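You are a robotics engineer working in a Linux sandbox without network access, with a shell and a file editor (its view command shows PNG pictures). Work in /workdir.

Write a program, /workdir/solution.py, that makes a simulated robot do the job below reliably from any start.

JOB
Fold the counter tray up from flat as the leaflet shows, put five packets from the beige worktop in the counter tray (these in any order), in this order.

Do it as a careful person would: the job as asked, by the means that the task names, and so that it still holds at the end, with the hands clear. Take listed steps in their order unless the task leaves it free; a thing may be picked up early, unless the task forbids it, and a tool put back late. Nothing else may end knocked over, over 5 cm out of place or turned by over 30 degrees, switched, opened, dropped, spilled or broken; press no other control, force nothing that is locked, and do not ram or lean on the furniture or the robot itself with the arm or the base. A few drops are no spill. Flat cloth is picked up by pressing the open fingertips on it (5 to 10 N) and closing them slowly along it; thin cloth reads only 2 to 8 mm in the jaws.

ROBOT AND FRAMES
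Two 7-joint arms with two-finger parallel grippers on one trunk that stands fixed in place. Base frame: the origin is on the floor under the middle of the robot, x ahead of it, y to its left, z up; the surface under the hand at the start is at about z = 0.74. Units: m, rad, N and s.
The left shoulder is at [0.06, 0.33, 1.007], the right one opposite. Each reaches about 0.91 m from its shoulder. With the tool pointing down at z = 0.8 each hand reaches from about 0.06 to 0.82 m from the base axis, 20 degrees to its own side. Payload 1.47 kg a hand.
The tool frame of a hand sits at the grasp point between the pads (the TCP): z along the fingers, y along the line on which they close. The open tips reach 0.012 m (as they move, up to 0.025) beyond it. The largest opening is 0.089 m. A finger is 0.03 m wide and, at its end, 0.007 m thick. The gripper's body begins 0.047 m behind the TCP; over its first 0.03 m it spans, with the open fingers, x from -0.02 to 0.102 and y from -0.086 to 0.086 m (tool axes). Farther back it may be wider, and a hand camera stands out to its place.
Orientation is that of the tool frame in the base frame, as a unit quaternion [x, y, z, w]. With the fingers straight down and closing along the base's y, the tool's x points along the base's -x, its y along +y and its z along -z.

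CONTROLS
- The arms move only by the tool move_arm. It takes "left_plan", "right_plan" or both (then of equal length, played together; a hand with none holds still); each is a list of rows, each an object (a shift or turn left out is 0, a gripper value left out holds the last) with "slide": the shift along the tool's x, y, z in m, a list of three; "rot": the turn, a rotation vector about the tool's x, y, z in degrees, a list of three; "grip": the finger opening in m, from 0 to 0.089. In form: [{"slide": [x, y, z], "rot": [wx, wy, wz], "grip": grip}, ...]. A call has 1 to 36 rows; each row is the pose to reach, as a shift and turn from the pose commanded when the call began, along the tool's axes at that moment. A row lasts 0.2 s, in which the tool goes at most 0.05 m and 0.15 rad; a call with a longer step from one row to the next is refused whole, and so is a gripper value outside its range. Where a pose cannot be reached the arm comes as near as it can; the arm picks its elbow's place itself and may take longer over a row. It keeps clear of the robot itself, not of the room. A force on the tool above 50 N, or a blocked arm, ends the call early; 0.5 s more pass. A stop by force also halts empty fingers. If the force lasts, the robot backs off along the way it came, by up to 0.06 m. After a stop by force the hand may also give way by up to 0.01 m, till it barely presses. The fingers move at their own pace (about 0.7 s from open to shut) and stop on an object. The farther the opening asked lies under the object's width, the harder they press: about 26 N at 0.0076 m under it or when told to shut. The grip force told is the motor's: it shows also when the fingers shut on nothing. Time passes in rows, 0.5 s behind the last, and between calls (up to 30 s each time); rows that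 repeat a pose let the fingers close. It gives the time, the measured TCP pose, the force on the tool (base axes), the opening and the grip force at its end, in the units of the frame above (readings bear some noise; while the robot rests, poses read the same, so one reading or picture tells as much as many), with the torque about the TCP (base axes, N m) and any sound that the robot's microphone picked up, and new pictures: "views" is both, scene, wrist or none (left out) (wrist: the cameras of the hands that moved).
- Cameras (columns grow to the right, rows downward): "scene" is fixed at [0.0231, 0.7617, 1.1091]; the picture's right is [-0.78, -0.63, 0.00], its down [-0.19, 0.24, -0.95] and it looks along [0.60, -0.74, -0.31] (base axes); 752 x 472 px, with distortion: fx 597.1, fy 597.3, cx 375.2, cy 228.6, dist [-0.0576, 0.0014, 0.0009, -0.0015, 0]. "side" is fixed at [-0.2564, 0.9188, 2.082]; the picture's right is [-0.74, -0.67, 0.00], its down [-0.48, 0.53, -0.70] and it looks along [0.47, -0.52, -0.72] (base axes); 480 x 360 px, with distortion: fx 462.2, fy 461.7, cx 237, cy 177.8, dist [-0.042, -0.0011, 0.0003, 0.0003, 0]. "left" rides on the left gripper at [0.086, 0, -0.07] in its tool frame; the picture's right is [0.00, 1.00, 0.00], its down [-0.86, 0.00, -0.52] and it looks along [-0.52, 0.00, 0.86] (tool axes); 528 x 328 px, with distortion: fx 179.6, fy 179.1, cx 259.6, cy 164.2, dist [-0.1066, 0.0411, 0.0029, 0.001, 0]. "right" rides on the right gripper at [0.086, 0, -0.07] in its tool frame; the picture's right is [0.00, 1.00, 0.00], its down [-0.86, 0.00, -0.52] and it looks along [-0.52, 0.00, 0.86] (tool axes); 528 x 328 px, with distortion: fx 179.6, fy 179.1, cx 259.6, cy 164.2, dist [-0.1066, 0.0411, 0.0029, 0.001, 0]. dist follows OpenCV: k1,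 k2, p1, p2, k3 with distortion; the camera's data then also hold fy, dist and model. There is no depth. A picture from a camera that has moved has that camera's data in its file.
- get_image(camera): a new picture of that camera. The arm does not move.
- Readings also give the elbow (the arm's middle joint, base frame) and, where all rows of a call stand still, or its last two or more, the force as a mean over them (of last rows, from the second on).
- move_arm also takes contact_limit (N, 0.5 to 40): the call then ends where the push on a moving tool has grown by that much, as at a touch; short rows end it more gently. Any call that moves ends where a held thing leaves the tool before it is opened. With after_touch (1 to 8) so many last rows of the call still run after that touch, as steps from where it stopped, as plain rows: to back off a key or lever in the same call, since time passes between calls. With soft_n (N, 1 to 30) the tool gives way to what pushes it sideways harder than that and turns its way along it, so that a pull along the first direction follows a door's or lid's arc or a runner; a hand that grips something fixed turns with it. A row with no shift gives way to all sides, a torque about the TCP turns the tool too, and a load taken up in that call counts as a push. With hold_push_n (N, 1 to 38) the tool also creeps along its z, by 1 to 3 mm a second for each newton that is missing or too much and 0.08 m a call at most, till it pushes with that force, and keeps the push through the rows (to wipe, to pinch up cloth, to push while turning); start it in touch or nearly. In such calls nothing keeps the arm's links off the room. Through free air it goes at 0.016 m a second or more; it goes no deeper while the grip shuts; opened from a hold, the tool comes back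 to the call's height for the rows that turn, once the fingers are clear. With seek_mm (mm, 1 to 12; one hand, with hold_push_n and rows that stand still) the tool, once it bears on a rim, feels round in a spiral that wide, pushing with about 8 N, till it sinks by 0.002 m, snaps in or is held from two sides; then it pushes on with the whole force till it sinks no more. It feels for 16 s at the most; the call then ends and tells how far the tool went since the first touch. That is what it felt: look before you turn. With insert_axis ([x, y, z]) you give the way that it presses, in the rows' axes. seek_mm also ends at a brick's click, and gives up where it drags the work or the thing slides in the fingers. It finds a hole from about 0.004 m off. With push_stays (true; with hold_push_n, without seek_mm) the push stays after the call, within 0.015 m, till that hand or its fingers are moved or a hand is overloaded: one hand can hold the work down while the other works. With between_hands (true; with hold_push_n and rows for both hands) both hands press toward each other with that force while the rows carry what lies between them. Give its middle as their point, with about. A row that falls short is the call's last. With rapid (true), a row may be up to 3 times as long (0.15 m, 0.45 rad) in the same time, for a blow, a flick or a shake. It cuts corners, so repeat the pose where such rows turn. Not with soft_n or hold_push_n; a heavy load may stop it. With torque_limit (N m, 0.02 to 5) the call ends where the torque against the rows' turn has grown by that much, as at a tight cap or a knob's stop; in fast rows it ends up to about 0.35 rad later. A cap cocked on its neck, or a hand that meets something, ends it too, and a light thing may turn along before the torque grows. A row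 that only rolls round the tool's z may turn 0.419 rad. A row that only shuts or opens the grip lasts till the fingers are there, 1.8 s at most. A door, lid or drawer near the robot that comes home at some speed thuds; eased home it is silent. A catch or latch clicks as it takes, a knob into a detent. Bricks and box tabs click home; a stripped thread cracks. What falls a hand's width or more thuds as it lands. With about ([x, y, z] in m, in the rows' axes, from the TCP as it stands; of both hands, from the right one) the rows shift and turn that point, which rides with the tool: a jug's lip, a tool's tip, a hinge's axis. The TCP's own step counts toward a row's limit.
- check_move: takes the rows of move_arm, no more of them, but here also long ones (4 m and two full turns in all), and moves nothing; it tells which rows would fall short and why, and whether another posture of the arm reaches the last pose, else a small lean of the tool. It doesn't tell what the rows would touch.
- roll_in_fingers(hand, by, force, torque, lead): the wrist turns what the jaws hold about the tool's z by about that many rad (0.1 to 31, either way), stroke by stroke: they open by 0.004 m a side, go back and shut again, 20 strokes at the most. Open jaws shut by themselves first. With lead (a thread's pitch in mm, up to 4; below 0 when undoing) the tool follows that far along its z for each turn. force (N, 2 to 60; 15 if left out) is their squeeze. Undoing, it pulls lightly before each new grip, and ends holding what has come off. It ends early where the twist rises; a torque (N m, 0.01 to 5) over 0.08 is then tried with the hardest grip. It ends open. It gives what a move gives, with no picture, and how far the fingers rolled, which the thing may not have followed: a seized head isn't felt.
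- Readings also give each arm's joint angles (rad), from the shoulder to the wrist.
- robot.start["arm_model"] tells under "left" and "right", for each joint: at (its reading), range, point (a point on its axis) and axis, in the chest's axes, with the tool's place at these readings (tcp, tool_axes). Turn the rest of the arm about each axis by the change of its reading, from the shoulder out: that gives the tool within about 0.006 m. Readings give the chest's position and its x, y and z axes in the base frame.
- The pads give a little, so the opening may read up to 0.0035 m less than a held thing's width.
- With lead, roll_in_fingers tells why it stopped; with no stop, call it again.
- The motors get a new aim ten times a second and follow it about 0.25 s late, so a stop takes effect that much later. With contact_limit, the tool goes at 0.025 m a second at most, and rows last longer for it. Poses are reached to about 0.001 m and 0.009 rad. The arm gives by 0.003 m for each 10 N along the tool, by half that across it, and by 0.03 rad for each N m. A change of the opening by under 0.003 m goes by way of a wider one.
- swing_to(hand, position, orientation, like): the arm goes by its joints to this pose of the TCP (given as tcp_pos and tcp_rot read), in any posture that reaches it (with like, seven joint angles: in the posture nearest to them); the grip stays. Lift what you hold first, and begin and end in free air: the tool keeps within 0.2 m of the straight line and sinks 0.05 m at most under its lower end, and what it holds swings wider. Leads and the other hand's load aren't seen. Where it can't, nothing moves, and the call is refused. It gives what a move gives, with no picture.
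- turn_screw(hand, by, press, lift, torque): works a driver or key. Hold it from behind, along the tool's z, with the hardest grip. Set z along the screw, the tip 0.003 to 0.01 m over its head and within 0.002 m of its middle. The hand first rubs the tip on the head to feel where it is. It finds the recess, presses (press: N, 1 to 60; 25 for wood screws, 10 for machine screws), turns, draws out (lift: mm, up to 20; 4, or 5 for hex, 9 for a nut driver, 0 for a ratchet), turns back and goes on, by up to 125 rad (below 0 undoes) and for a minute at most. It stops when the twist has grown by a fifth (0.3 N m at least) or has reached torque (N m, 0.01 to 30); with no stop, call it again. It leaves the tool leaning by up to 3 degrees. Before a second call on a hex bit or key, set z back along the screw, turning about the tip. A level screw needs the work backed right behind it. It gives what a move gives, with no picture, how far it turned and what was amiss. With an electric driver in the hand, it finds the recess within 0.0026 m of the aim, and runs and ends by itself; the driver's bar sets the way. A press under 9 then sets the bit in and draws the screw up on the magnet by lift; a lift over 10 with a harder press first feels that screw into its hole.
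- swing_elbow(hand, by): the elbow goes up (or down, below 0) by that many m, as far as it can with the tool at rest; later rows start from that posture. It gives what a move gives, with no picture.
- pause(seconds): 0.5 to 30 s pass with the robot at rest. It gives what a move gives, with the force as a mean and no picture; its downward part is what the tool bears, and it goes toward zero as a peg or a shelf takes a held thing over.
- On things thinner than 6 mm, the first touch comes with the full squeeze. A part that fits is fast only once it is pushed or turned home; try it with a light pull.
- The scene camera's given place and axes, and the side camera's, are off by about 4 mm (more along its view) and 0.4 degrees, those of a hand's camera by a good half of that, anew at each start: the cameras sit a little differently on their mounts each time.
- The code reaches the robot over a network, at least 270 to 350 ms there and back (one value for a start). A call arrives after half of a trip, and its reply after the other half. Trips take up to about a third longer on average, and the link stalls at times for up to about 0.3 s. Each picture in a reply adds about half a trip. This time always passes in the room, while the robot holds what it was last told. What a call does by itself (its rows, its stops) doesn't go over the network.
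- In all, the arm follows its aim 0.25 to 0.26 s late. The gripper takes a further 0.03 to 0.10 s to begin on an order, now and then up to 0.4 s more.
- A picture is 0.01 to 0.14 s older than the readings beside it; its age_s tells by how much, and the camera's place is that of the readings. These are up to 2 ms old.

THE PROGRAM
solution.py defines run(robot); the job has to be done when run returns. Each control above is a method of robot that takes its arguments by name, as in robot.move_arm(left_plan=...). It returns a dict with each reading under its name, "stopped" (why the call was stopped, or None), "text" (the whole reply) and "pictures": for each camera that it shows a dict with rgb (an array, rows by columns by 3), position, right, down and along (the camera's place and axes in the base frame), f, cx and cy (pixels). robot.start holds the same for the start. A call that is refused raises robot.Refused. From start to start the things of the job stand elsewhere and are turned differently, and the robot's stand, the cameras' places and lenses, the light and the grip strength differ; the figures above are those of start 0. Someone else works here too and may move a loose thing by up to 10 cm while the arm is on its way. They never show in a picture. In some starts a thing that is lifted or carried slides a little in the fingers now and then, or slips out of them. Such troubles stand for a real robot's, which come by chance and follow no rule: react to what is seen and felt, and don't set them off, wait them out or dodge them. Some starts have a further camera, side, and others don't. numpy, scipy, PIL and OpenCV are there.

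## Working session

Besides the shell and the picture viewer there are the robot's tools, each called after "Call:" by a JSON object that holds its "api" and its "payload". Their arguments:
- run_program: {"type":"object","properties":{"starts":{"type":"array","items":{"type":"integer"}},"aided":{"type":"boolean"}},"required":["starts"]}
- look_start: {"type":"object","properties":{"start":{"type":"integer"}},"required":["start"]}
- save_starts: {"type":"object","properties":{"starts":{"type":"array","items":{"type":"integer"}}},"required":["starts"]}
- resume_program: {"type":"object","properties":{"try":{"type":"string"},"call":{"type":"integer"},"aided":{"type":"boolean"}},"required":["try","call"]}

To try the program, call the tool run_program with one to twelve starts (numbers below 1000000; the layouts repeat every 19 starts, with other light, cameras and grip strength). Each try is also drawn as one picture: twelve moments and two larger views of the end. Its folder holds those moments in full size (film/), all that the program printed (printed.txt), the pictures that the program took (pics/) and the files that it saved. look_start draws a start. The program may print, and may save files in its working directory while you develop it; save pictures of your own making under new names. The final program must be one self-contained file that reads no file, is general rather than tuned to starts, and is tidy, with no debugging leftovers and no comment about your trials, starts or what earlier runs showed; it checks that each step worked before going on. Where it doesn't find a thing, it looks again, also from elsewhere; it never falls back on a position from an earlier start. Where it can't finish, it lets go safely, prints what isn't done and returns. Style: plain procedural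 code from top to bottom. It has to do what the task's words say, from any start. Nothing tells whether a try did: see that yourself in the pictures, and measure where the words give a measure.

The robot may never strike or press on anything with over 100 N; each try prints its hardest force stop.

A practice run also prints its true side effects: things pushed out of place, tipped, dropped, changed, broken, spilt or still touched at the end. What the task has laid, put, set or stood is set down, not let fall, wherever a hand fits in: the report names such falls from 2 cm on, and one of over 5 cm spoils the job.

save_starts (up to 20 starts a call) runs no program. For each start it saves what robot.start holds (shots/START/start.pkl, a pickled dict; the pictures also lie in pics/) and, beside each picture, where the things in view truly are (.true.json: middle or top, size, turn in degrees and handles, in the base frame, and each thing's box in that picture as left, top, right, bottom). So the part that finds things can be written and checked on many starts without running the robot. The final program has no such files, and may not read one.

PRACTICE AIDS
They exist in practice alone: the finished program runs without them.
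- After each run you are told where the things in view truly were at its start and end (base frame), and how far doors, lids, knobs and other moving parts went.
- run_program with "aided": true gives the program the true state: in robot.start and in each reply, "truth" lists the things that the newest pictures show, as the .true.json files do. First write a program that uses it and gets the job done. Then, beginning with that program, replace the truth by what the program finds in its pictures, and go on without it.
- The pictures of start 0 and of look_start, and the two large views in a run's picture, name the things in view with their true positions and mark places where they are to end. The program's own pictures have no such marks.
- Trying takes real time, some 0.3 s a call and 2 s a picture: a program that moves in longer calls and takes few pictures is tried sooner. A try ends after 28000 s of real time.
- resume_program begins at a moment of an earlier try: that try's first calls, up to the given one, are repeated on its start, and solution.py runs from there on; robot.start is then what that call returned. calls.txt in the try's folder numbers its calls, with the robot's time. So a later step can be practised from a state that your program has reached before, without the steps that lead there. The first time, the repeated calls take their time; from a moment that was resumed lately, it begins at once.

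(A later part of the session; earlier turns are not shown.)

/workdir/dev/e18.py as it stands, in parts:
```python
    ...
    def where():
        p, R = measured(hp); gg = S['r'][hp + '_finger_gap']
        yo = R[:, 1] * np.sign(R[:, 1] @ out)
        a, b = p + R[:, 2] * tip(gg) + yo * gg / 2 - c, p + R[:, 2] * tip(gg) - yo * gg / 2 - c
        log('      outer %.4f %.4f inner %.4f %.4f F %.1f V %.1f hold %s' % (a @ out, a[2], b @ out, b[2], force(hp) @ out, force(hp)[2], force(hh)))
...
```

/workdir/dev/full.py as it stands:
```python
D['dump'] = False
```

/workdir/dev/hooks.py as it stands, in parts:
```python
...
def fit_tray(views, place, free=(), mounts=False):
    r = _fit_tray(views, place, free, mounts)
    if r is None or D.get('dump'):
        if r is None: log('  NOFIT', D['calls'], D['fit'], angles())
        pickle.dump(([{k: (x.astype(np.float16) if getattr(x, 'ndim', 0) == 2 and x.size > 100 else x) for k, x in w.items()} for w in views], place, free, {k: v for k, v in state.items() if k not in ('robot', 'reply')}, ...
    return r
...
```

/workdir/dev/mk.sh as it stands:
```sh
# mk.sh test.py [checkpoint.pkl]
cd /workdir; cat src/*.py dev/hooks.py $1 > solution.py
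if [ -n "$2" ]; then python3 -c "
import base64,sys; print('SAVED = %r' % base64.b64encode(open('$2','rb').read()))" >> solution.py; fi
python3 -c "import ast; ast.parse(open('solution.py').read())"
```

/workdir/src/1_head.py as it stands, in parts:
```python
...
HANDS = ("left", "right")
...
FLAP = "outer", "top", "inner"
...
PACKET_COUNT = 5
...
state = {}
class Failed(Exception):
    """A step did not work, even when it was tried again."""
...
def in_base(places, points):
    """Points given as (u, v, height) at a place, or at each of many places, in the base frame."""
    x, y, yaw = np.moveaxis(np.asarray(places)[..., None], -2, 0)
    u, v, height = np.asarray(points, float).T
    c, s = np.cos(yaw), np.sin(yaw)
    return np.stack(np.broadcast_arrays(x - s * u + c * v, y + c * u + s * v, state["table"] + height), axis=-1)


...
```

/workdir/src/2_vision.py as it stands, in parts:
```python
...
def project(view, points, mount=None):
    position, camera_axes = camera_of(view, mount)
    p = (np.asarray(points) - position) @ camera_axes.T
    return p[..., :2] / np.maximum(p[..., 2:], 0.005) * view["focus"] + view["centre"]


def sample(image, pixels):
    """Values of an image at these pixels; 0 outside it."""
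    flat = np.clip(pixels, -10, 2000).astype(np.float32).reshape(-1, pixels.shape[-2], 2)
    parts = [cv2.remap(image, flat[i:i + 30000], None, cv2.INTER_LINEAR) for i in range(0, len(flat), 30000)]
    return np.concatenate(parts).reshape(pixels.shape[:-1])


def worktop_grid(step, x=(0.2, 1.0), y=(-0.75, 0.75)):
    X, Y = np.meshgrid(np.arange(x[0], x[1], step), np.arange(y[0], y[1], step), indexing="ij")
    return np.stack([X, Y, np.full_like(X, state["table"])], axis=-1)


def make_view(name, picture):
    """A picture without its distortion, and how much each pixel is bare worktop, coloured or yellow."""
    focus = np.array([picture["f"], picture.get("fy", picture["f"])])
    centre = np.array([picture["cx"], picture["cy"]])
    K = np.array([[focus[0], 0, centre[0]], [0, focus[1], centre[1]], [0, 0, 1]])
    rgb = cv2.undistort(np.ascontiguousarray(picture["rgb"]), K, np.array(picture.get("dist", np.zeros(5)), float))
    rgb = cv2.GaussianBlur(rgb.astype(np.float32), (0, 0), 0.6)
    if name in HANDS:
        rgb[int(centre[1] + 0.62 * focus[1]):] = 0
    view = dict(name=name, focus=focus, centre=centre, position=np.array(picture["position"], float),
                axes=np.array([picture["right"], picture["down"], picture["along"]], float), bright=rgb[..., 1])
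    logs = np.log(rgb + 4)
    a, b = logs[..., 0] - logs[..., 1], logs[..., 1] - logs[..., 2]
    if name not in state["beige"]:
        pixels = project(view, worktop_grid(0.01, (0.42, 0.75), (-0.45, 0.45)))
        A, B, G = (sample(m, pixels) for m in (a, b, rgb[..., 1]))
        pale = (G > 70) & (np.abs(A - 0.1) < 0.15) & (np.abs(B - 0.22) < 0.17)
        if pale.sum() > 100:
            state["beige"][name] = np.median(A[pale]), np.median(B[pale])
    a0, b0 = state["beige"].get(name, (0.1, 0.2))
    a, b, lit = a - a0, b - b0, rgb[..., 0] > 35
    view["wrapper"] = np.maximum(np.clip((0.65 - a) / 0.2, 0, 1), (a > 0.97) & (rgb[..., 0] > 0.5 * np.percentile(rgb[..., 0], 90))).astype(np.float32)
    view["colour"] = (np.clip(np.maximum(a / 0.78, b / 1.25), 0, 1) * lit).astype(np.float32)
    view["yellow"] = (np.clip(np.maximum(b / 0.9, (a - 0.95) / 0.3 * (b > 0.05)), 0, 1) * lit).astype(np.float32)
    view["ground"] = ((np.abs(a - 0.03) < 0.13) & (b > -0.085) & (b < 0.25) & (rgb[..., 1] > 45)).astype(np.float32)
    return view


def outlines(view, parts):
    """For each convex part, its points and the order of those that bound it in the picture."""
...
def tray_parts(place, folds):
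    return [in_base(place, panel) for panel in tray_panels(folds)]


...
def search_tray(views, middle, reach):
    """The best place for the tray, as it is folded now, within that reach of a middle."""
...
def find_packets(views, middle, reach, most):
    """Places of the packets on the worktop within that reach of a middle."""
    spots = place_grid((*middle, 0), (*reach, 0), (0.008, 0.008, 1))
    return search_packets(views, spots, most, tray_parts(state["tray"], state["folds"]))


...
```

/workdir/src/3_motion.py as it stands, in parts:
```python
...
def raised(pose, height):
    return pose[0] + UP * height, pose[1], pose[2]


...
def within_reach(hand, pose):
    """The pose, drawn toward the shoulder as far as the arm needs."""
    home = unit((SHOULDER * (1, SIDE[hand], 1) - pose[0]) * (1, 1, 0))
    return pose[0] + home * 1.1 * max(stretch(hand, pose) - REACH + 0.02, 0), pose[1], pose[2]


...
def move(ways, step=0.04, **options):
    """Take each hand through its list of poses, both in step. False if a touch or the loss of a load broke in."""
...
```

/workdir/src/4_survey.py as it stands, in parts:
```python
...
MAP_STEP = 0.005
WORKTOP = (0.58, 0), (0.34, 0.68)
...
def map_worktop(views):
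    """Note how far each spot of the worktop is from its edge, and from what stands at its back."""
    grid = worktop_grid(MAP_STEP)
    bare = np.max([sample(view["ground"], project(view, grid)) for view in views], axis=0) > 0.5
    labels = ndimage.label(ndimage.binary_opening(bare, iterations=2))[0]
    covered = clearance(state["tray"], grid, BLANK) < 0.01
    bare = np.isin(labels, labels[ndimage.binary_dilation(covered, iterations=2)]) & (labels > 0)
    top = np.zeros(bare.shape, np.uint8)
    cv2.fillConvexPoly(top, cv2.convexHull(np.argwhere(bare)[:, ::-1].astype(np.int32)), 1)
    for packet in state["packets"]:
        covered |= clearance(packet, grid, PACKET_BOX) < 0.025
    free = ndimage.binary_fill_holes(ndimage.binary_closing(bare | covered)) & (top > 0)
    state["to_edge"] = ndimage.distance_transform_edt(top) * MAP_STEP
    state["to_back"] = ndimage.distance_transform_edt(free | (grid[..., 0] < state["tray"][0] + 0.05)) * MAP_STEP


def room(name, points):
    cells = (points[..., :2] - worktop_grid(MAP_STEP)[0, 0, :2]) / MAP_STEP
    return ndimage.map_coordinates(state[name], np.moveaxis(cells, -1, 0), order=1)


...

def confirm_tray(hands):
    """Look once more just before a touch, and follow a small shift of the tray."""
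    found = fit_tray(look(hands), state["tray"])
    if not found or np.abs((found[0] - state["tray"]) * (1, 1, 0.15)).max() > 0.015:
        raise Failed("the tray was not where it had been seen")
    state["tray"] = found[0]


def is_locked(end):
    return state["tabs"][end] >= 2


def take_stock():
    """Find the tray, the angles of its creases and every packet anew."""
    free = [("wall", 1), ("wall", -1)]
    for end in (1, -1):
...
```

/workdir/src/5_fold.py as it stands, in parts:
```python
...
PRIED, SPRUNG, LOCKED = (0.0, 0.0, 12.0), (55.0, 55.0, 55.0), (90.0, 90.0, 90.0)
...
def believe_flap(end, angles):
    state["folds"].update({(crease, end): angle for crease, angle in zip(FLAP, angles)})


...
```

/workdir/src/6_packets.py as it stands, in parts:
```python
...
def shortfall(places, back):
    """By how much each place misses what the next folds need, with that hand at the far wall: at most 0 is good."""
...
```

View /workdir/tmp/v104.png

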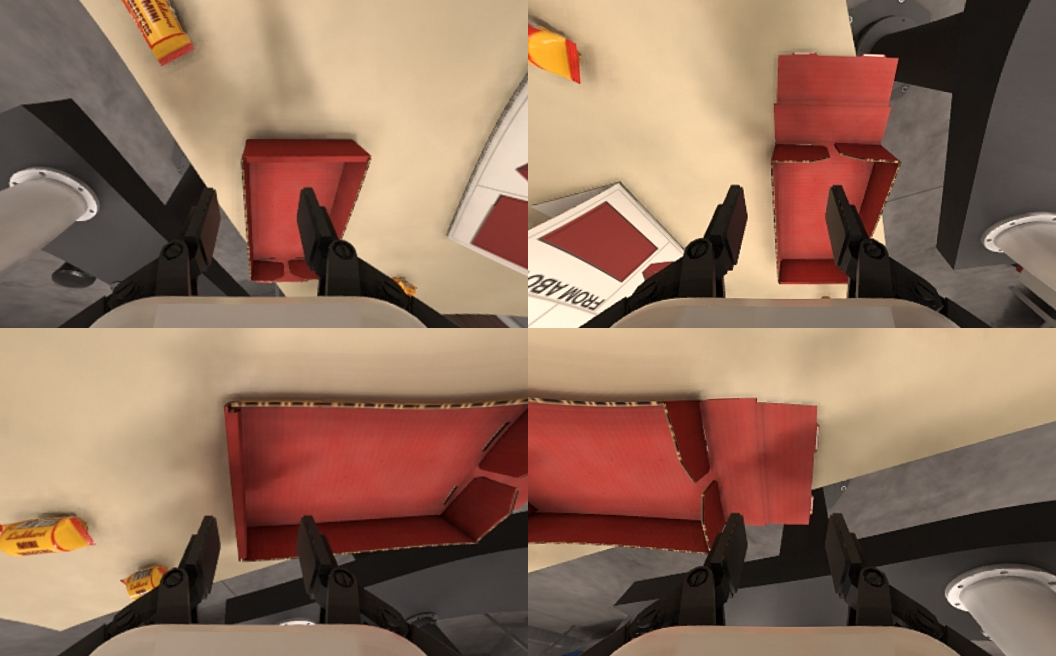

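```bash
cd /workdir && ls dev; cat runs/129_start104/pics/338_left.json; ls runs/129_start104/pics | grep png | head -14 | tr '\n' ' '; ls runs/129_start104/pics | grep png | awk 'NR>94' | tr '\n' ' '
```

```text
c.sh
clean_129.py
clear.py
e0.py
e1.py
e10.py
e11.py
e12.py
e13.py
e14.py
e15.py
e16.py
e17.py
e18.py
e2.py
e3.py
e4.py
e5.py
e6.py
e7.py
e8.py
e9.py
ends.sh
final.sh
fitk.py
full.py
hooks.py
inside.py
kin.py
l2.sh
last.sh
lg.sh
lib.py
locks.py
mk.sh
pries.py
short.sh
showfit.py
t.py
t1.py
t2.py
t3.py
t4.py
t5.py
t6.py
t7.py
tile.py
topview.py
{"position": [0.5737, 0.2306, 0.9231], "right": [-0.3625, -0.9285, 0.08], "down": [-0.781, 0.3495, 0.5176], "along": [-0.5085, 0.1251, -0.8519], "f": 179.6, "cx": 259.6, "cy": 164.2, "fy": 179.1, "dist": [-0.1066, 0.0411, 0.0029, 0.001, 0], "model": "radial", "age_s": 0.036}000_left.png 000_right.png 000_scene.png 000_side.png 004_left.png 005_right.png 008_left.png 009_right.png 011_left.png 012_right.png 015_left.png 016_right.png 019_left.png 020_right.png 378_left.png 379_right.png 381_left.png 382_right.png 385_left.png 386_right.png 389_left.png 390_right.png 394_left.png 395_right.png 398_left.png 399_right.png 401_left.png 402_right.png 404_left.png 405_right.png 407_left.png 408_right.png 410_left.png 411_right.png 413_left.png 414_right.png 418_left.png 419_right.png 422_left.png 423_right.png 425_left.png 426_right.png 428_left.png 429_right.png 431_left.png 432_right.png 435_left.png 436_right.png 439_left.png 440_right.png 444_left.png 445_right.png 448_left.png 449_right.png 451_left.png 452_right.png 454_left.png 455_right.png 457_left.png 458_right.png 461_left.png 462_right.png 465_left.png 466_right.png 
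```

```bash
cd /workdir && cat > dev/replay.py <<'EOF'
import sys, json, glob, numpy as np, cv2
exec(''.join(open(f).read() for f in sorted(glob.glob('/workdir/src/*.py'))))
np.set_printoptions(precision=3, suppress=True, linewidth=200)
def load(run, name):
    p = json.load(open(f'{run}/pics/{name}.json')); p['rgb'] = cv2.imread(f'{run}/pics/{name}.png')[..., ::-1].copy()
    return make_view(name.split('_')[1], p)
def init(run):
    folds = {("wall", side): 0.0 for side in (1, -1)}
    folds.update({("ear", side, end): 0.0 for side in (1, -1) for end in (1, -1)})
    folds.update({(crease, end): 0.0 for crease in FLAP for end in (1, -1)})
    state.update(table=0.74, mount={hand: np.zeros(6) for hand in HANDS}, beige={}, folds=folds, packets=[], inside=[], taken={}, margin=0, tabs={1:0,-1:0})
    first = [load(run, '000_' + h) for h in HANDS]
    state["tray"] = search_tray(first, (0.58, 0, 0), (0.2, 0.3, 1.5))
    names = [n.split('/')[-1][:-4] for n in sorted(glob.glob(run + '/pics/*.png')) if '000_' not in n][:8]
    views = [load(run, n) for n in names]
    state["tray"] = search_tray(views, state["tray"], (0.14, 0.14, 0.5))
    state["packets"] = find_packets(views, *WORKTOP, PACKET_COUNT)
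    state['tray'] = fit_tray(views, state["tray"], mounts=True)[0]
    state["packets"] = find_packets(views, *WORKTOP, PACKET_COUNT)
    map_worktop(views)
    return views
_fo = fit_outline
def fit_outline(*a, **k):
    r = _fo(*a, **k)
    if state.get('v'): print('   fit', r[0], 'sd', r[1][:3] * 1000, 'share %.2f' % r[2])
    return r
def draw(views, place, path):
    out = []
    for v in views:
        im = np.dstack([v['bright'] / 2, v['ground'] * 120 + v['bright'] / 2, v['colour'] * 200]).clip(0, 255).astype(np.uint8)
        im = cv2.resize(im, None, fx=1.5, fy=1.5)
        for _, px, order in outlines(v, tray_parts(place, state['folds'])):
            cv2.polylines(im, [np.round(px[order] * 1.5).astype(np.int32)], True, (255, 255, 255), 1)
        out.append(im)
    cv2.imwrite(path, np.vstack([np.hstack(out[i:i + 2]) for i in range(0, len(out), 2)]))
EOF
cat > tmp/r1.py <<'EOF'
exec(open('/workdir/dev/replay.py').read())
run='/workdir/runs/129_start104'
init(run); print(state['tray'], state['mount'])
f=state['folds']; f['wall',1]=87; f['wall',-1]=85
for s in (1,-1): f['ear',s,1]=90; f['ear',s,-1]=86
believe_flap(1,LOCKED)
state['v']=1
tray=np.array([0.441,0.129,np.radians(-21)])
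look=[load(run,n) for n in ('334_left','335_right')]
r=fit_tray(look,tray,[('wall',1),('wall',-1)]); print(r)
f.update(r[1]); tray=r[0]
conf=[load(run,n) for n in ('338_left','339_right')]
print(fit_tray(conf,tray))
print(fit_tray(conf[:1],tray)); print(fit_tray(conf[1:],tray))
draw(look+conf,tray,'/workdir/tmp/d.png')
for h in HANDS: print(shortfall(tray[None],h))
pts=in_base(tray,[(-0.285,-0.02,0),(-0.153,-0.105,0),(-0.263,0,0)]); print(pts, room('to_edge',pts))
EOF
python3 tmp/r1.py
```

```text
[ 0.516  0.156 -0.22 ] {'left': array([ 0.002, -0.001, -0.   , -0.001,  0.001, -0.003]), 'right': array([ 0.002,  0.001,  0.001,  0.005, -0.001,  0.003])}
   fit [ 0.442  0.128 -0.37  87.782 84.821] sd [0.561 0.384 2.59 ] share 1.00
(array([ 0.442,  0.128, -0.37 ]), {('wall', 1): np.float64(87.78218002203712), ('wall', -1): np.float64(84.82061712285086)})
   fit [ 0.442  0.13  -0.369] sd [0.354 0.248 2.002] share 0.87
(array([ 0.442,  0.13 , -0.369]), {})
   fit [ 0.436  0.132 -0.372] sd [0.356 0.272 3.469] share 0.93
(array([ 0.436,  0.132, -0.372]), {})
   fit [ 0.441  0.127 -0.368] sd [0.536 0.443 2.942] share 1.00
(array([ 0.441,  0.127, -0.368]), {})
[-0.012]
[-0.012]
[[ 0.32  -0.13   0.74 ]
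 [ 0.289  0.024  0.74 ]
 [ 0.347 -0.117  0.74 ]] [0.055 0.024 0.082]
```

View /workdir/tmp/d.png

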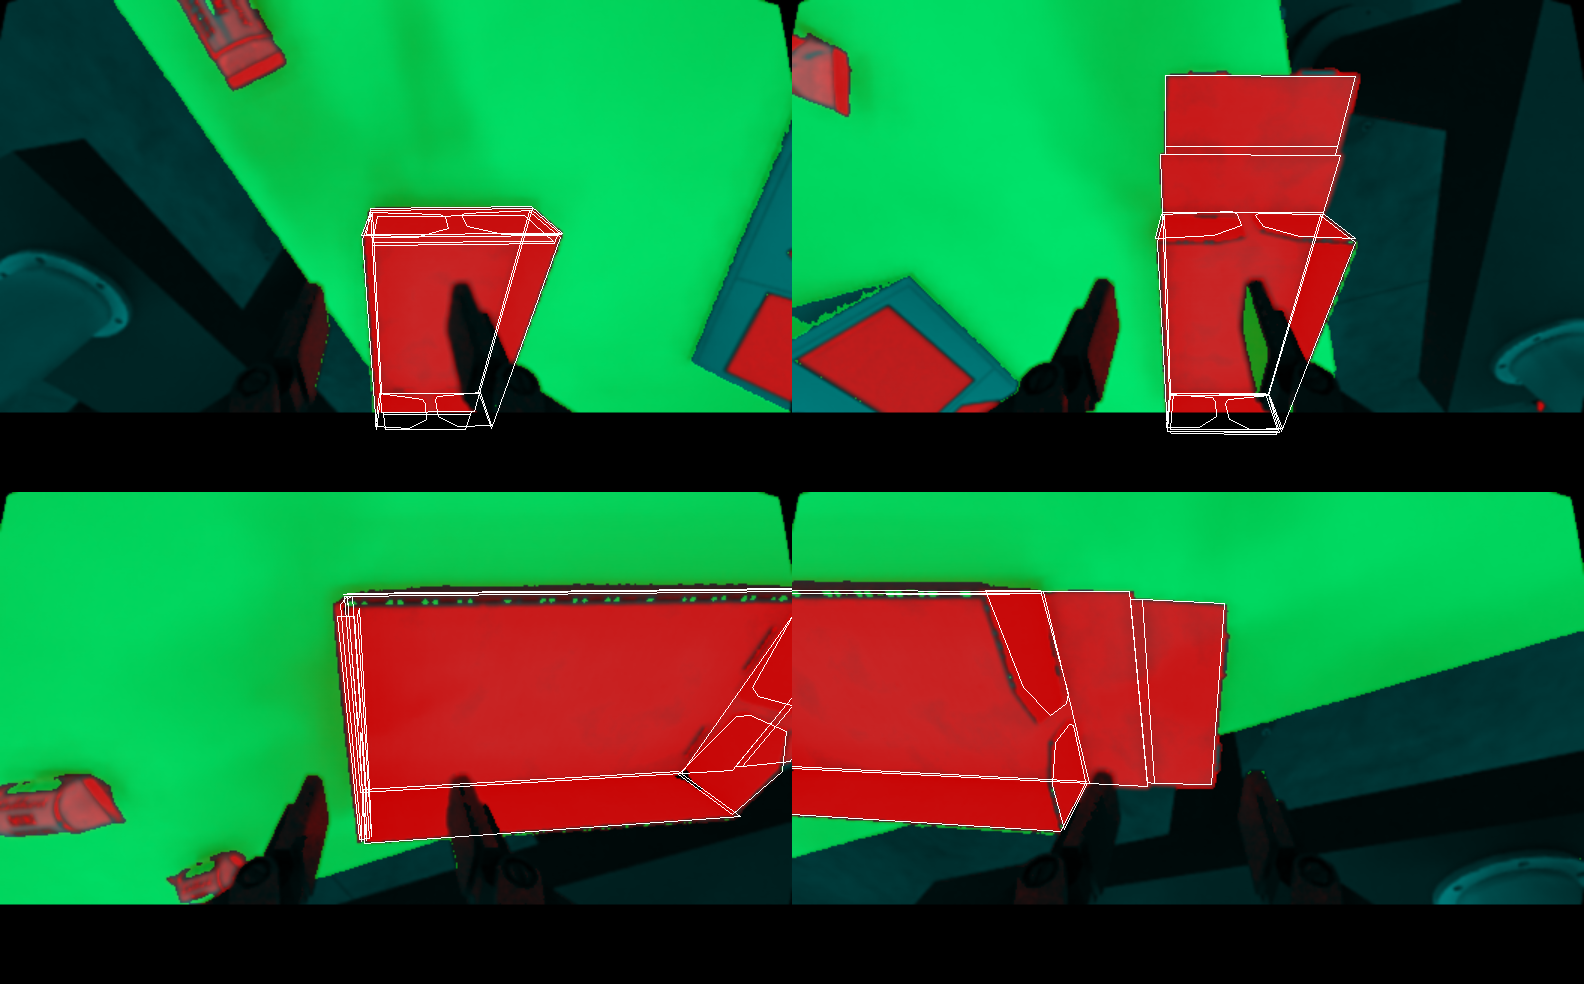

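```bash
cd /workdir && cat > tmp/r2.py <<'EOF'
exec(open('/workdir/dev/replay.py').read())
tiles=[]
for run in sorted(glob.glob('/workdir/runs/129_start*')):
    views=init(run)
    grid=worktop_grid(MAP_STEP)
    cnt=np.sum([sample(v['ground'],project(v,grid))>0.5 for v in views],axis=0)
    im=np.dstack([(cnt==1)*255,np.clip(cnt*40,0,255),(cnt>=2)*100]).astype(np.uint8)
    e=(state['to_edge']>0)&(state['to_edge']<0.0051)
    im[e]=255
    e=(state['to_back']>0)&(state['to_back']<0.0051)
    im[e]=(0,0,255)
    tiles.append(cv2.resize(im[::-1,::-1],None,fx=1.6,fy=1.6,interpolation=cv2.INTER_NEAREST))
tiles+= [tiles[0]*0]*2
cv2.imwrite('/workdir/tmp/maps.png',np.vstack([np.hstack(tiles[i:i+3]) for i in range(0,12,3)]))
run='/workdir/runs/129_start104'
init(run)
p=json.load(open(run+'/pics/338_left.json')); rgb=cv2.imread(run+'/pics/338_left.png')[...,::-1].astype(float)
v=load(run,'338_left')
for x in (330,335,340):
    print(np.round(v['colour'][64:82,x],2)); print(v['ground'][64:82,x]); print(v['bright'][64:82,x].astype(int))
cv2.imwrite('/workdir/tmp/z.png',cv2.resize(cv2.imread(run+'/pics/338_left.png')[55:105,215:415],None,fx=7,fy=7,interpolation=cv2.INTER_NEAREST))
EOF
python3 tmp/r2.py
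```

```text
[0.25 0.26 0.27 0.31 0.37 0.4  0.44 0.5  0.35 0.27 0.34 0.5  0.73 0.91 0.98 1.   1.   1.  ]
[0. 0. 0. 0. 0. 0. 0. 0. 0. 0. 0. 0. 0. 0. 0. 0. 0. 0.]
[62 60 61 62 61 59 49 33 41 65 82 80 67 58 56 56 56 56]
[0.25 0.27 0.28 0.32 0.37 0.39 0.34 0.28 0.23 0.23 0.34 0.56 0.81 0.95 0.99 1.   1.   1.  ]
[0. 0. 0. 0. 0. 0. 0. 0. 0. 0. 0. 0. 0. 0. 0. 0. 0. 0.]
[ 62  59  60  61  61  66  74  81  93 107 104  83  64  58  57  56  56  56]
[0.24 0.27 0.29 0.33 0.37 0.36 0.31 0.24 0.2  0.22 0.32 0.56 0.85 0.99 1.   1.   1.   1.  ]
[0. 0. 0. 0. 0. 0. 0. 0. 1. 0. 0. 0. 0. 0. 0. 0. 0. 0.]
[ 62  60  61  62  65  73  84  96 105 111 106  80  59  54  54  54  55  55]
```

View /workdir/tmp/maps.png

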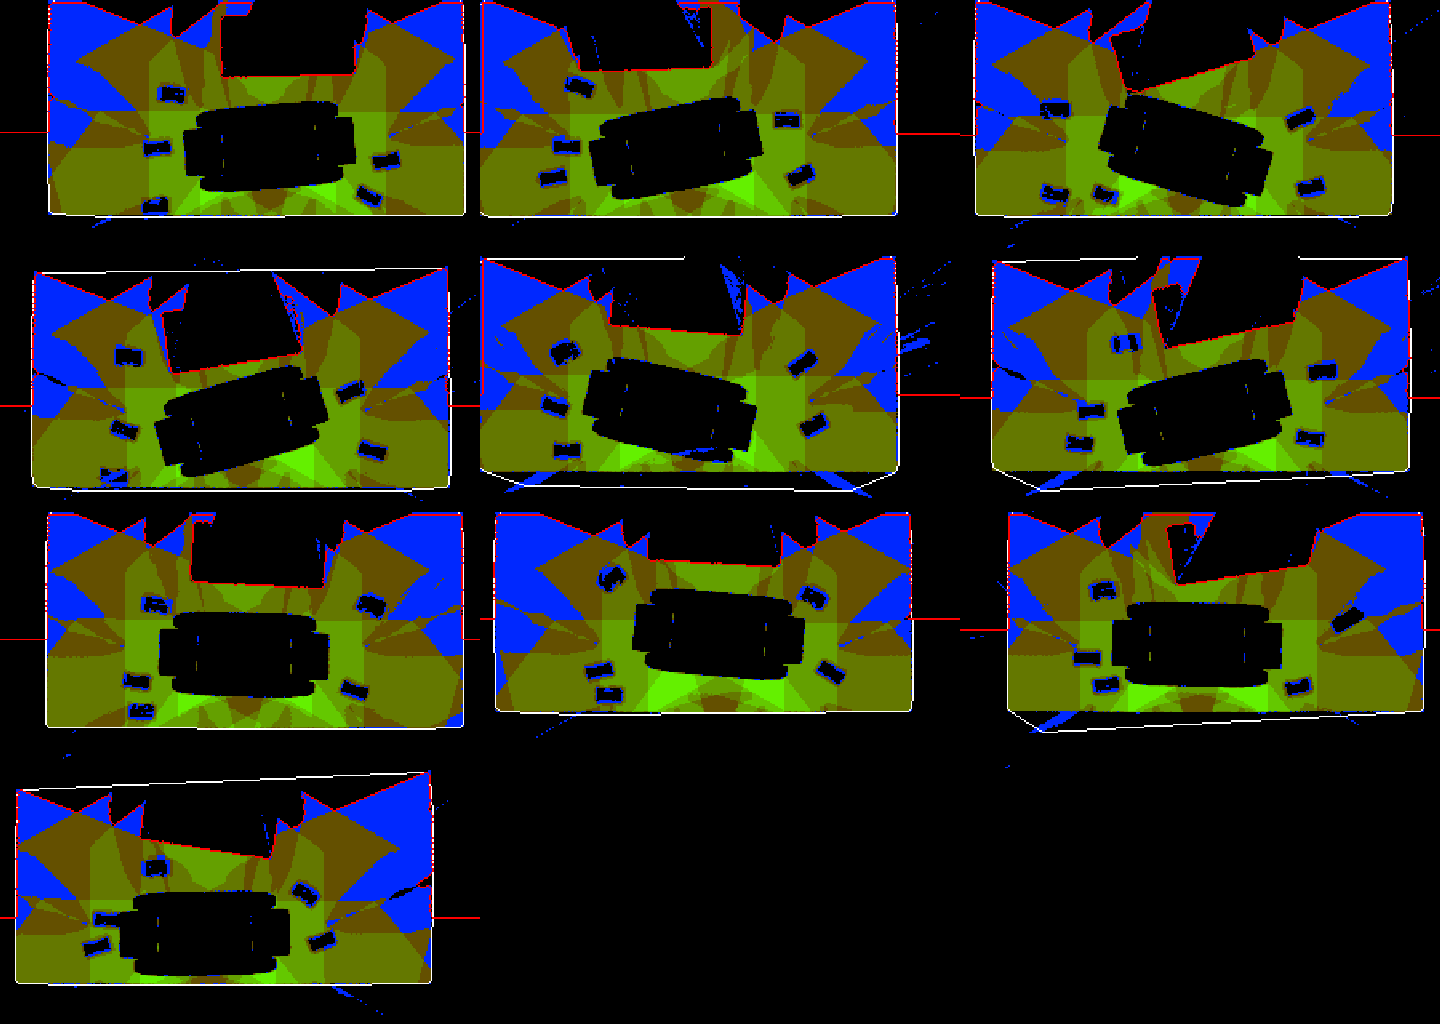

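View /workdir/tmp/z.png

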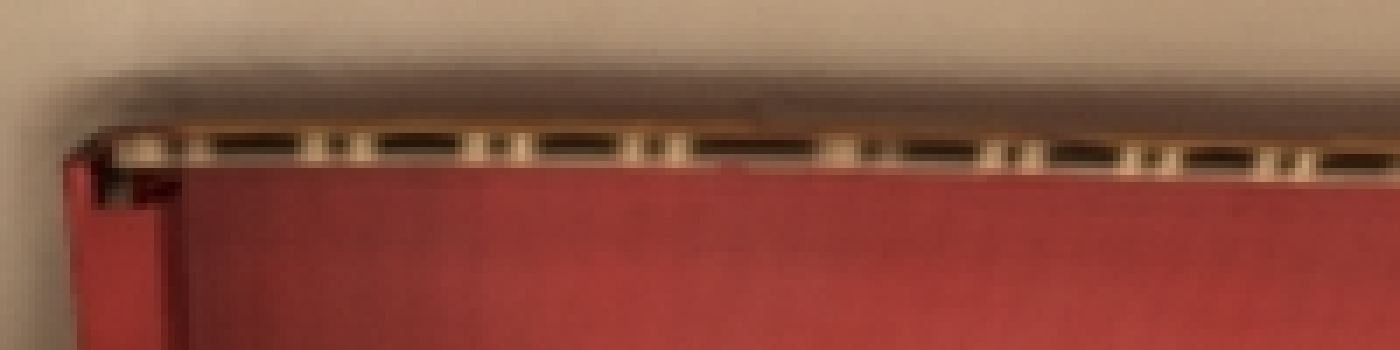

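```bash
cd /workdir && ls runs/*/fit_*.pkl | wc -l; ls runs/*/fit_*.pkl | cut -d/ -f2 | sort | uniq -c | sort -k2 -V | tail -40; cat dev/showfit.py | head -40; nproc
```

```text
66
      1 041_start10
      5 051_start10
      3 052_start0
     30 052_start2
      1 060_start2
      3 064_start1
      1 064_start2
      2 064_start3
      2 064_start4
      1 085_start3
      1 087_start5
      1 087_start6
      1 088_start1
      3 089_start12
      3 089_start13
      1 089_start15
      1 089_start16
      1 093_start32
      2 108_start47
      1 109_start47
      1 110_start59
      1 110_start65
import sys,pickle
exec(open('/workdir/src/1_head.py').read()+open('/workdir/src/2_vision.py').read())
np.set_printoptions(precision=3,suppress=True,linewidth=200)
views,place,free,st,truth=pickle.load(open(sys.argv[1],'rb')); state.update(st); views=[{k:(x.astype(np.float32) if getattr(x,'dtype',0)==np.float16 else x) for k,x in w.items()} for w in views]
shape=lambda x: tray_parts(x[:3],{**state['folds'],**dict(zip(free,x[3:]))})
guess=np.r_[place,[state['folds'][n] for n in free]]
x,err,share=fit_outline(views,shape,guess,np.r_[.02,.02,.1,[15.]*len(free)],packet_parts(state['packets']),(12,8,5,3,3))
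print(guess,x,err,share,truth.get('counter tray'))
ims=[]
for v in views:
    im=np.dstack([v['ground']*120+v['bright']*.3,v['bright']*.6+v['yellow']*100,v['colour']*200+v['bright']*.2]).clip(0,255).astype(np.uint8)
    im=cv2.resize(im,None,fx=2,fy=2)
    for _,px,o in outlines(v,shape(x)+packet_parts(state['packets'])): cv2.polylines(im,[np.round(px[o]*2+.5).astype(np.int32)],True,(255,255,255),1)
    m=edge_matches(v,shape(x),3,np.zeros_like(v['ground']))
    if m:
        for g in m['goal']: cv2.circle(im,tuple(np.round(g*2+.5).astype(int)),1,(0,255,0),-1)
    ims.append(im[:570])
cv2.imwrite('/workdir/tmp/a.png',np.vstack(ims))
2
```

```bash
cd /workdir && cat > tmp/r3.py <<'EOF'
exec(open('/workdir/dev/replay.py').read())
run='/workdir/runs/129_start104'
init(run)
f=state['folds']; f['wall',1]=87; f['wall',-1]=85
for s in (1,-1): f['ear',s,1]=90; f['ear',s,-1]=86
believe_flap(1,LOCKED)
tray=np.array([0.441,0.129,np.radians(-21)])
def op(v,k):
    return v if not k else {**v,'ground':cv2.morphologyEx(v['ground'],cv2.MORPH_OPEN,np.ones((k,k)))}
for a,b in ((334,338),(368,372),(394,398),(418,422),(444,448),(461,465)):
  for k in (0,3,5):
    look=[op(load(run,n),k) for n in (f'{a}_left',f'{a+1}_right')]
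    conf=[op(load(run,n),k) for n in (f'{b}_left',f'{b+1}_right')]
    state['v']=0
    r=fit_tray(look,tray,[('wall',1),('wall',-1)])
    if not r: print(a,'none'); continue
    f.update(r[1]); state['v']=1; print(a,b,k,r[0],end=' ')
    fit_tray(conf,r[0])
EOF
python3 tmp/r3.py
```

```text
334 338 0 [ 0.442  0.128 -0.37 ]    fit [ 0.442  0.13  -0.369] sd [0.354 0.248 2.002] share 0.87
334 338 3 [ 0.442  0.128 -0.37 ]    fit [ 0.442  0.13  -0.369] sd [0.358 0.249 2.014] share 0.96
334 338 5 [ 0.442  0.128 -0.37 ]    fit [ 0.442  0.13  -0.369] sd [0.375 0.252 2.08 ] share 0.99
368 372 0 [ 0.442  0.128 -0.37 ]    fit [ 0.443  0.131 -0.37 ] sd [0.246 0.401 2.035] share 1.00
368 372 3 [ 0.442  0.128 -0.37 ]    fit [ 0.443  0.131 -0.37 ] sd [0.246 0.401 2.035] share 1.00
368 372 5 [ 0.442  0.128 -0.37 ]    fit [ 0.443  0.131 -0.37 ] sd [0.246 0.401 2.035] share 1.00
394 398 0 [ 0.442  0.128 -0.37 ]    fit [ 0.443  0.131 -0.369] sd [0.248 0.404 2.041] share 1.00
394 398 3 [ 0.442  0.128 -0.37 ]    fit [ 0.443  0.131 -0.369] sd [0.248 0.403 2.042] share 1.00
394 398 5 [ 0.442  0.128 -0.37 ]    fit [ 0.443  0.131 -0.369] sd [0.248 0.405 2.044] share 1.00
418 422 0 [ 0.442  0.128 -0.371]    fit [ 0.444  0.132 -0.37 ] sd [0.249 0.412 2.057] share 1.00
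418 422 3 [ 0.442  0.128 -0.372]    fit [ 0.444  0.132 -0.37 ] sd [0.251 0.422 2.062] share 1.00
418 422 5 [ 0.442  0.128 -0.372]    fit [ 0.444  0.132 -0.37 ] sd [0.25  0.418 2.06 ] share 1.00
444 448 0 [ 0.442  0.128 -0.37 ]    fit [ 0.443  0.131 -0.369] sd [0.248 0.402 2.08 ] share 1.00
444 448 3 [ 0.442  0.128 -0.37 ]    fit [ 0.443  0.131 -0.369] sd [0.247 0.402 2.079] share 1.00
444 448 5 [ 0.442  0.128 -0.37 ]    fit [ 0.443  0.131 -0.369] sd [0.248 0.402 2.079] share 1.00
461 465 0 [ 0.442  0.128 -0.371]    fit [ 0.442  0.13  -0.369] sd [0.383 0.252 2.047] share 0.79
461 465 3 [ 0.442  0.128 -0.371]    fit [ 0.442  0.13  -0.369] sd [0.381 0.254 2.052] share 0.90
461 465 5 [ 0.442  0.128 -0.371]    fit [ 0.442  0.13  -0.369] sd [0.386 0.255 2.071] share 0.99
```

```bash
cd /workdir && python3 - <<'EOF'
import re
p='src/2_vision.py'; s=open(p).read()
old='''    view["ground"] = ((np.abs(a - 0.03) < 0.13) & (b > -0.085) & (b < 0.25) & (rgb[..., 1] > 45)).astype(np.float32)
'''
new='''    beige = (np.abs(a - 0.03) < 0.13) & (b > -0.085) & (b < 0.25) & (rgb[..., 1] > 45)
    # Small beige flecks are the flutes in the card's cut edge, not worktop.
    view["ground"] = cv2.morphologyEx(beige.astype(np.float32), cv2.MORPH_OPEN, np.ones((5, 5)))
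'''
assert old in s; open(p,'w').write(s.replace(old,new))
p='src/4_survey.py'; s=open(p).read()
old='''    bare = np.max([sample(view["ground"], project(view, grid)) for view in views], axis=0) > 0.5
'''
new='''    votes = sum(sample(view["ground"], project(view, grid)) > 0.5 for view in views)
    # A pale finger pad can pass for worktop in one picture, so near the front edge two have to agree.
    bare = votes >= np.where(grid[..., 0] < state["tray"][0] - 0.05, 2, 1)
'''
assert old in s; s=s.replace(old,new)
old=s[s.index('def confirm_tray'):s.index('def is_locked')]
new='''def confirm_tray(hands):
    """Look once more just before a touch, from higher up if need be, and follow a small shift of the tray."""
    poses = {hand: state["aim"][hand] for hand in hands}
    found = plain = fit_tray(look(hands), state["tray"])
    if not plain:
        move({hand: [within_reach(hand, raised(pose, 0.06))] for hand, pose in poses.items()})
        found = fit_tray(look(hands), state["tray"])
    if not found or np.abs((found[0] - state["tray"]) * (1, 1, 0.15)).max() > 0.015:
        raise Failed("the tray was not where it had been seen")
    if not plain:
        move({hand: [pose] for hand, pose in poses.items()})
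    state["tray"] = found[0]


'''
s=s.replace(old,new); open(p,'w').write(s)
EOF
cat > tmp/r4.py <<'EOF'
import sys
src=open('/workdir/dev/replay.py').read()
if sys.argv[1]=='old': src=src.replace('/src/','/src_bak10/')
exec(src)
def wrap(a): return (a+np.pi/2)%np.pi-np.pi/2
runs=sorted(glob.glob('/workdir/runs/129_start*'))+sorted(glob.glob('/workdir/runs/128_start*'))+sorted(glob.glob('/workdir/runs/127_start*'))
tiles=[]
for run in runs:
    n=int(run.split('start')[1])%19
    T={}
    things=[]
    for f in glob.glob(f'/workdir/shots/{n}/pics/*.true.json'): things+=json.load(open(f))['things']
    pl=lambda t: np.array([t['centre'][0],t['centre'][1],wrap(np.radians(t['yaw']-90))])
    try: views=init(run)
    except Exception as e: print(run,'ERR',repr(e)); continue
    tr=[pl(t) for t in things if t['name']=='counter tray'][0]
    P=[pl(t) for t in things if t['name']=='packet']
    e=[min(np.hypot(*(q-p)[:2]) for p in P)*1000 for q in state['packets']]
    g=worktop_grid(MAP_STEP); ys=[90,150,210]
    print(run[14:], np.round((state['tray']-tr)*(1000,1000,57.3),1), np.round(e).astype(int), 'edge', [round(g[np.argmax(state['to_edge'][:,j]>0),0,0],3) for j in ys], 'back', [round(g[np.argmax(state['to_back'][:,j]==0),0,0],3) for j in ys])
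EOF
python3 tmp/r4.py old > tmp/old.txt & python3 tmp/r4.py new > tmp/new.txt; wait; paste -d'\n' tmp/old.txt tmp/new.txt | sed 's/np.float64//g'
```

```text
129_start100 [-0.2 -1.1  0.5] [3 3 3 6 2] edge [(0.325), (0.32), (0.32)] back [(0.77), (0.765), (0.935)]
129_start100 [-0.2 -0.9  0.5] [2 3 3 6 2] edge [(0.325), (0.325), (0.325)] back [(0.77), (0.765), (0.935)]
129_start101 [-1.1 -0.6 -0.2] [3 2 6 3 2] edge [(0.32), (0.32), (0.32)] back [(0.925), (0.995), (0.78)]
129_start101 [-1.1 -0.6 -0.2] [4 2 6 3 2] edge [(0.325), (0.325), (0.325)] back [(0.925), (0.995), (0.78)]
129_start102 [-1.1 -0.7 -0.1] [4 1 2 2 1] edge [(0.32), (0.32), (0.32)] back [(0.93), (0.775), (0.895)]
129_start102 [-1.2 -1.  -0.1] [4 1 1 2 1] edge [(0.325), (0.325), (0.325)] back [(0.93), (0.775), (0.895)]
129_start103 [ 0.1 -0.7 -0.4] [3 2 3 3 3] edge [(0.265), (0.265), (0.265)] back [(0.825), (0.67), (0.925)]
129_start103 [ 0.1 -0.7 -0.4] [3 2 3 3 3] edge [(0.275), (0.275), (0.275)] back [(0.825), (0.67), (0.925)]
129_start104 [-0.6 -1.1  0.4] [1 3 4 3 3] edge [(0.265), (0.27), (0.275)] back [(0.91), (0.76), (0.785)]
129_start104 [-0.6 -1.2  0.4] [2 2 4 3 3] edge [(0.325), (0.325), (0.325)] back [(0.91), (0.76), (0.785)]
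129_start105 [-0.4  0.7 -0.6] [2 3 3 2 1] edge [(0.305), (0.29), (0.275)] back [(0.83), (0.735), (0.95)]
129_start105 [-0.4  0.8 -0.6] [2 3 3 1 2] edge [(0.325), (0.325), (0.325)] back [(0.83), (0.735), (0.95)]
129_start106 [-1.  -0.1  0.3] [4 4 5 2 6] edge [(0.32), (0.32), (0.325)] back [(0.885), (0.78), (0.975)]
129_start106 [-1.  -0.   0.3] [4 4 5 3 6] edge [(0.325), (0.325), (0.325)] back [(0.885), (0.78), (0.975)]
129_start107 [-1.6  0.4  0.1] [2 6 3 3 1] edge [(0.37), (0.37), (0.365)] back [(0.905), (0.845), (0.93)]
129_start107 [-1.6  0.3  0.1] [2 6 3 3 1] edge [(0.375), (0.375), (0.375)] back [(0.905), (0.845), (0.93)]
129_start108 [-1.  -0.2 -0.2] [2 1 3 4 6] edge [(0.355), (0.335), (0.32)] back [(0.83), (0.785), (0.905)]
129_start108 [-1.  -0.2 -0.2] [2 2 3 4 6] edge [(0.375), (0.375), (0.375)] back [(0.83), (0.785), (0.905)]
129_start109 [-0.7 -1.2 -0. ] [6 2 3 1 4] edge [(0.32), (0.32), (0.32)] back [(0.87), (0.735), (0.78)]
129_start109 [-0.7 -1.2 -0. ] [6 2 3 1 1] edge [(0.325), (0.325), (0.325)] back [(0.87), (0.735), (0.78)]
128_start58 [-1.8 -1.   0.1] [1 2 3 7 2] edge [(0.42), (0.42), (0.42)] back [(0.95), (0.87), (0.945)]
128_start58 [-1.8 -0.9  0.1] [1 2 3 7 2] edge [(0.425), (0.425), (0.425)] back [(0.95), (0.87), (0.945)]
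128_start69 [-1.4  0.5  0.1] [3 3 6 3 6] edge [(0.355), (0.34), (0.32)] back [(0.91), (0.845), (0.935)]
128_start69 [-1.4  0.5  0.1] [3 3 6 3 6] edge [(0.375), (0.375), (0.375)] back [(0.91), (0.845), (0.935)]
128_start70 [-0.2 -0.1 -0.2] [3 3 1 4 3] edge [(0.37), (0.37), (0.375)] back [(0.835), (0.785), (0.895)]
128_start70 [-0.2  0.  -0.2] [3 3 2 4 3] edge [(0.375), (0.375), (0.375)] back [(0.835), (0.785), (0.895)]
128_start71 [-0.2 -1.1  0.1] [2 2 1 5 4] edge [(0.32), (0.32), (0.32)] back [(0.885), (0.735), (0.78)]
128_start71 [-0.2 -1.2  0.1] [3 2 1 5 4] edge [(0.325), (0.325), (0.325)] back [(0.885), (0.735), (0.78)]
128_start72 [-0.5  1.3  0.3] [1 2 4 5 5] edge [(0.415), (0.415), (0.42)] back [(0.91), (0.87), (0.955)]
128_start72 [-0.4  1.3  0.3] [1 2 4 5 5] edge [(0.425), (0.425), (0.425)] back [(0.91), (0.87), (0.955)]
128_start73 [-1.3 -1.3  0.5] [3 2 3 2 2] edge [(0.32), (0.32), (0.315)] back [(0.795), (0.77), (0.925)]
128_start73 [-1.2 -1.3  0.5] [3 2 3 2 2] edge [(0.325), (0.325), (0.325)] back [(0.795), (0.77), (0.925)]
128_start74 [-0.2  0.1 -0.3] [2 2 4 2 2] edge [(0.32), (0.32), (0.32)] back [(0.905), (0.72), (0.91)]
128_start74 [-0.2  0.2 -0.3] [3 2 4 2 1] edge [(0.325), (0.325), (0.325)] back [(0.905), (0.72), (0.91)]
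128_start75 [-2.1  0.3 -0.3] [3 2 2 4 3] edge [(0.42), (0.42), (0.42)] back [(0.95), (0.895), (0.94)]
128_start75 [-2.   0.3 -0.3] [3 2 2 4 3] edge [(0.425), (0.425), (0.425)] back [(0.95), (0.895), (0.94)]
/workdir/runs/127_start68 ERR FileNotFoundError(2, 'No such file or directory')
/workdir/runs/127_start68 ERR FileNotFoundError(2, 'No such file or directory')
```

```bash
cd /workdir && cp -r src src_bak11 && sh dev/mk.sh dev/full.py
```

```text
(no output)
```

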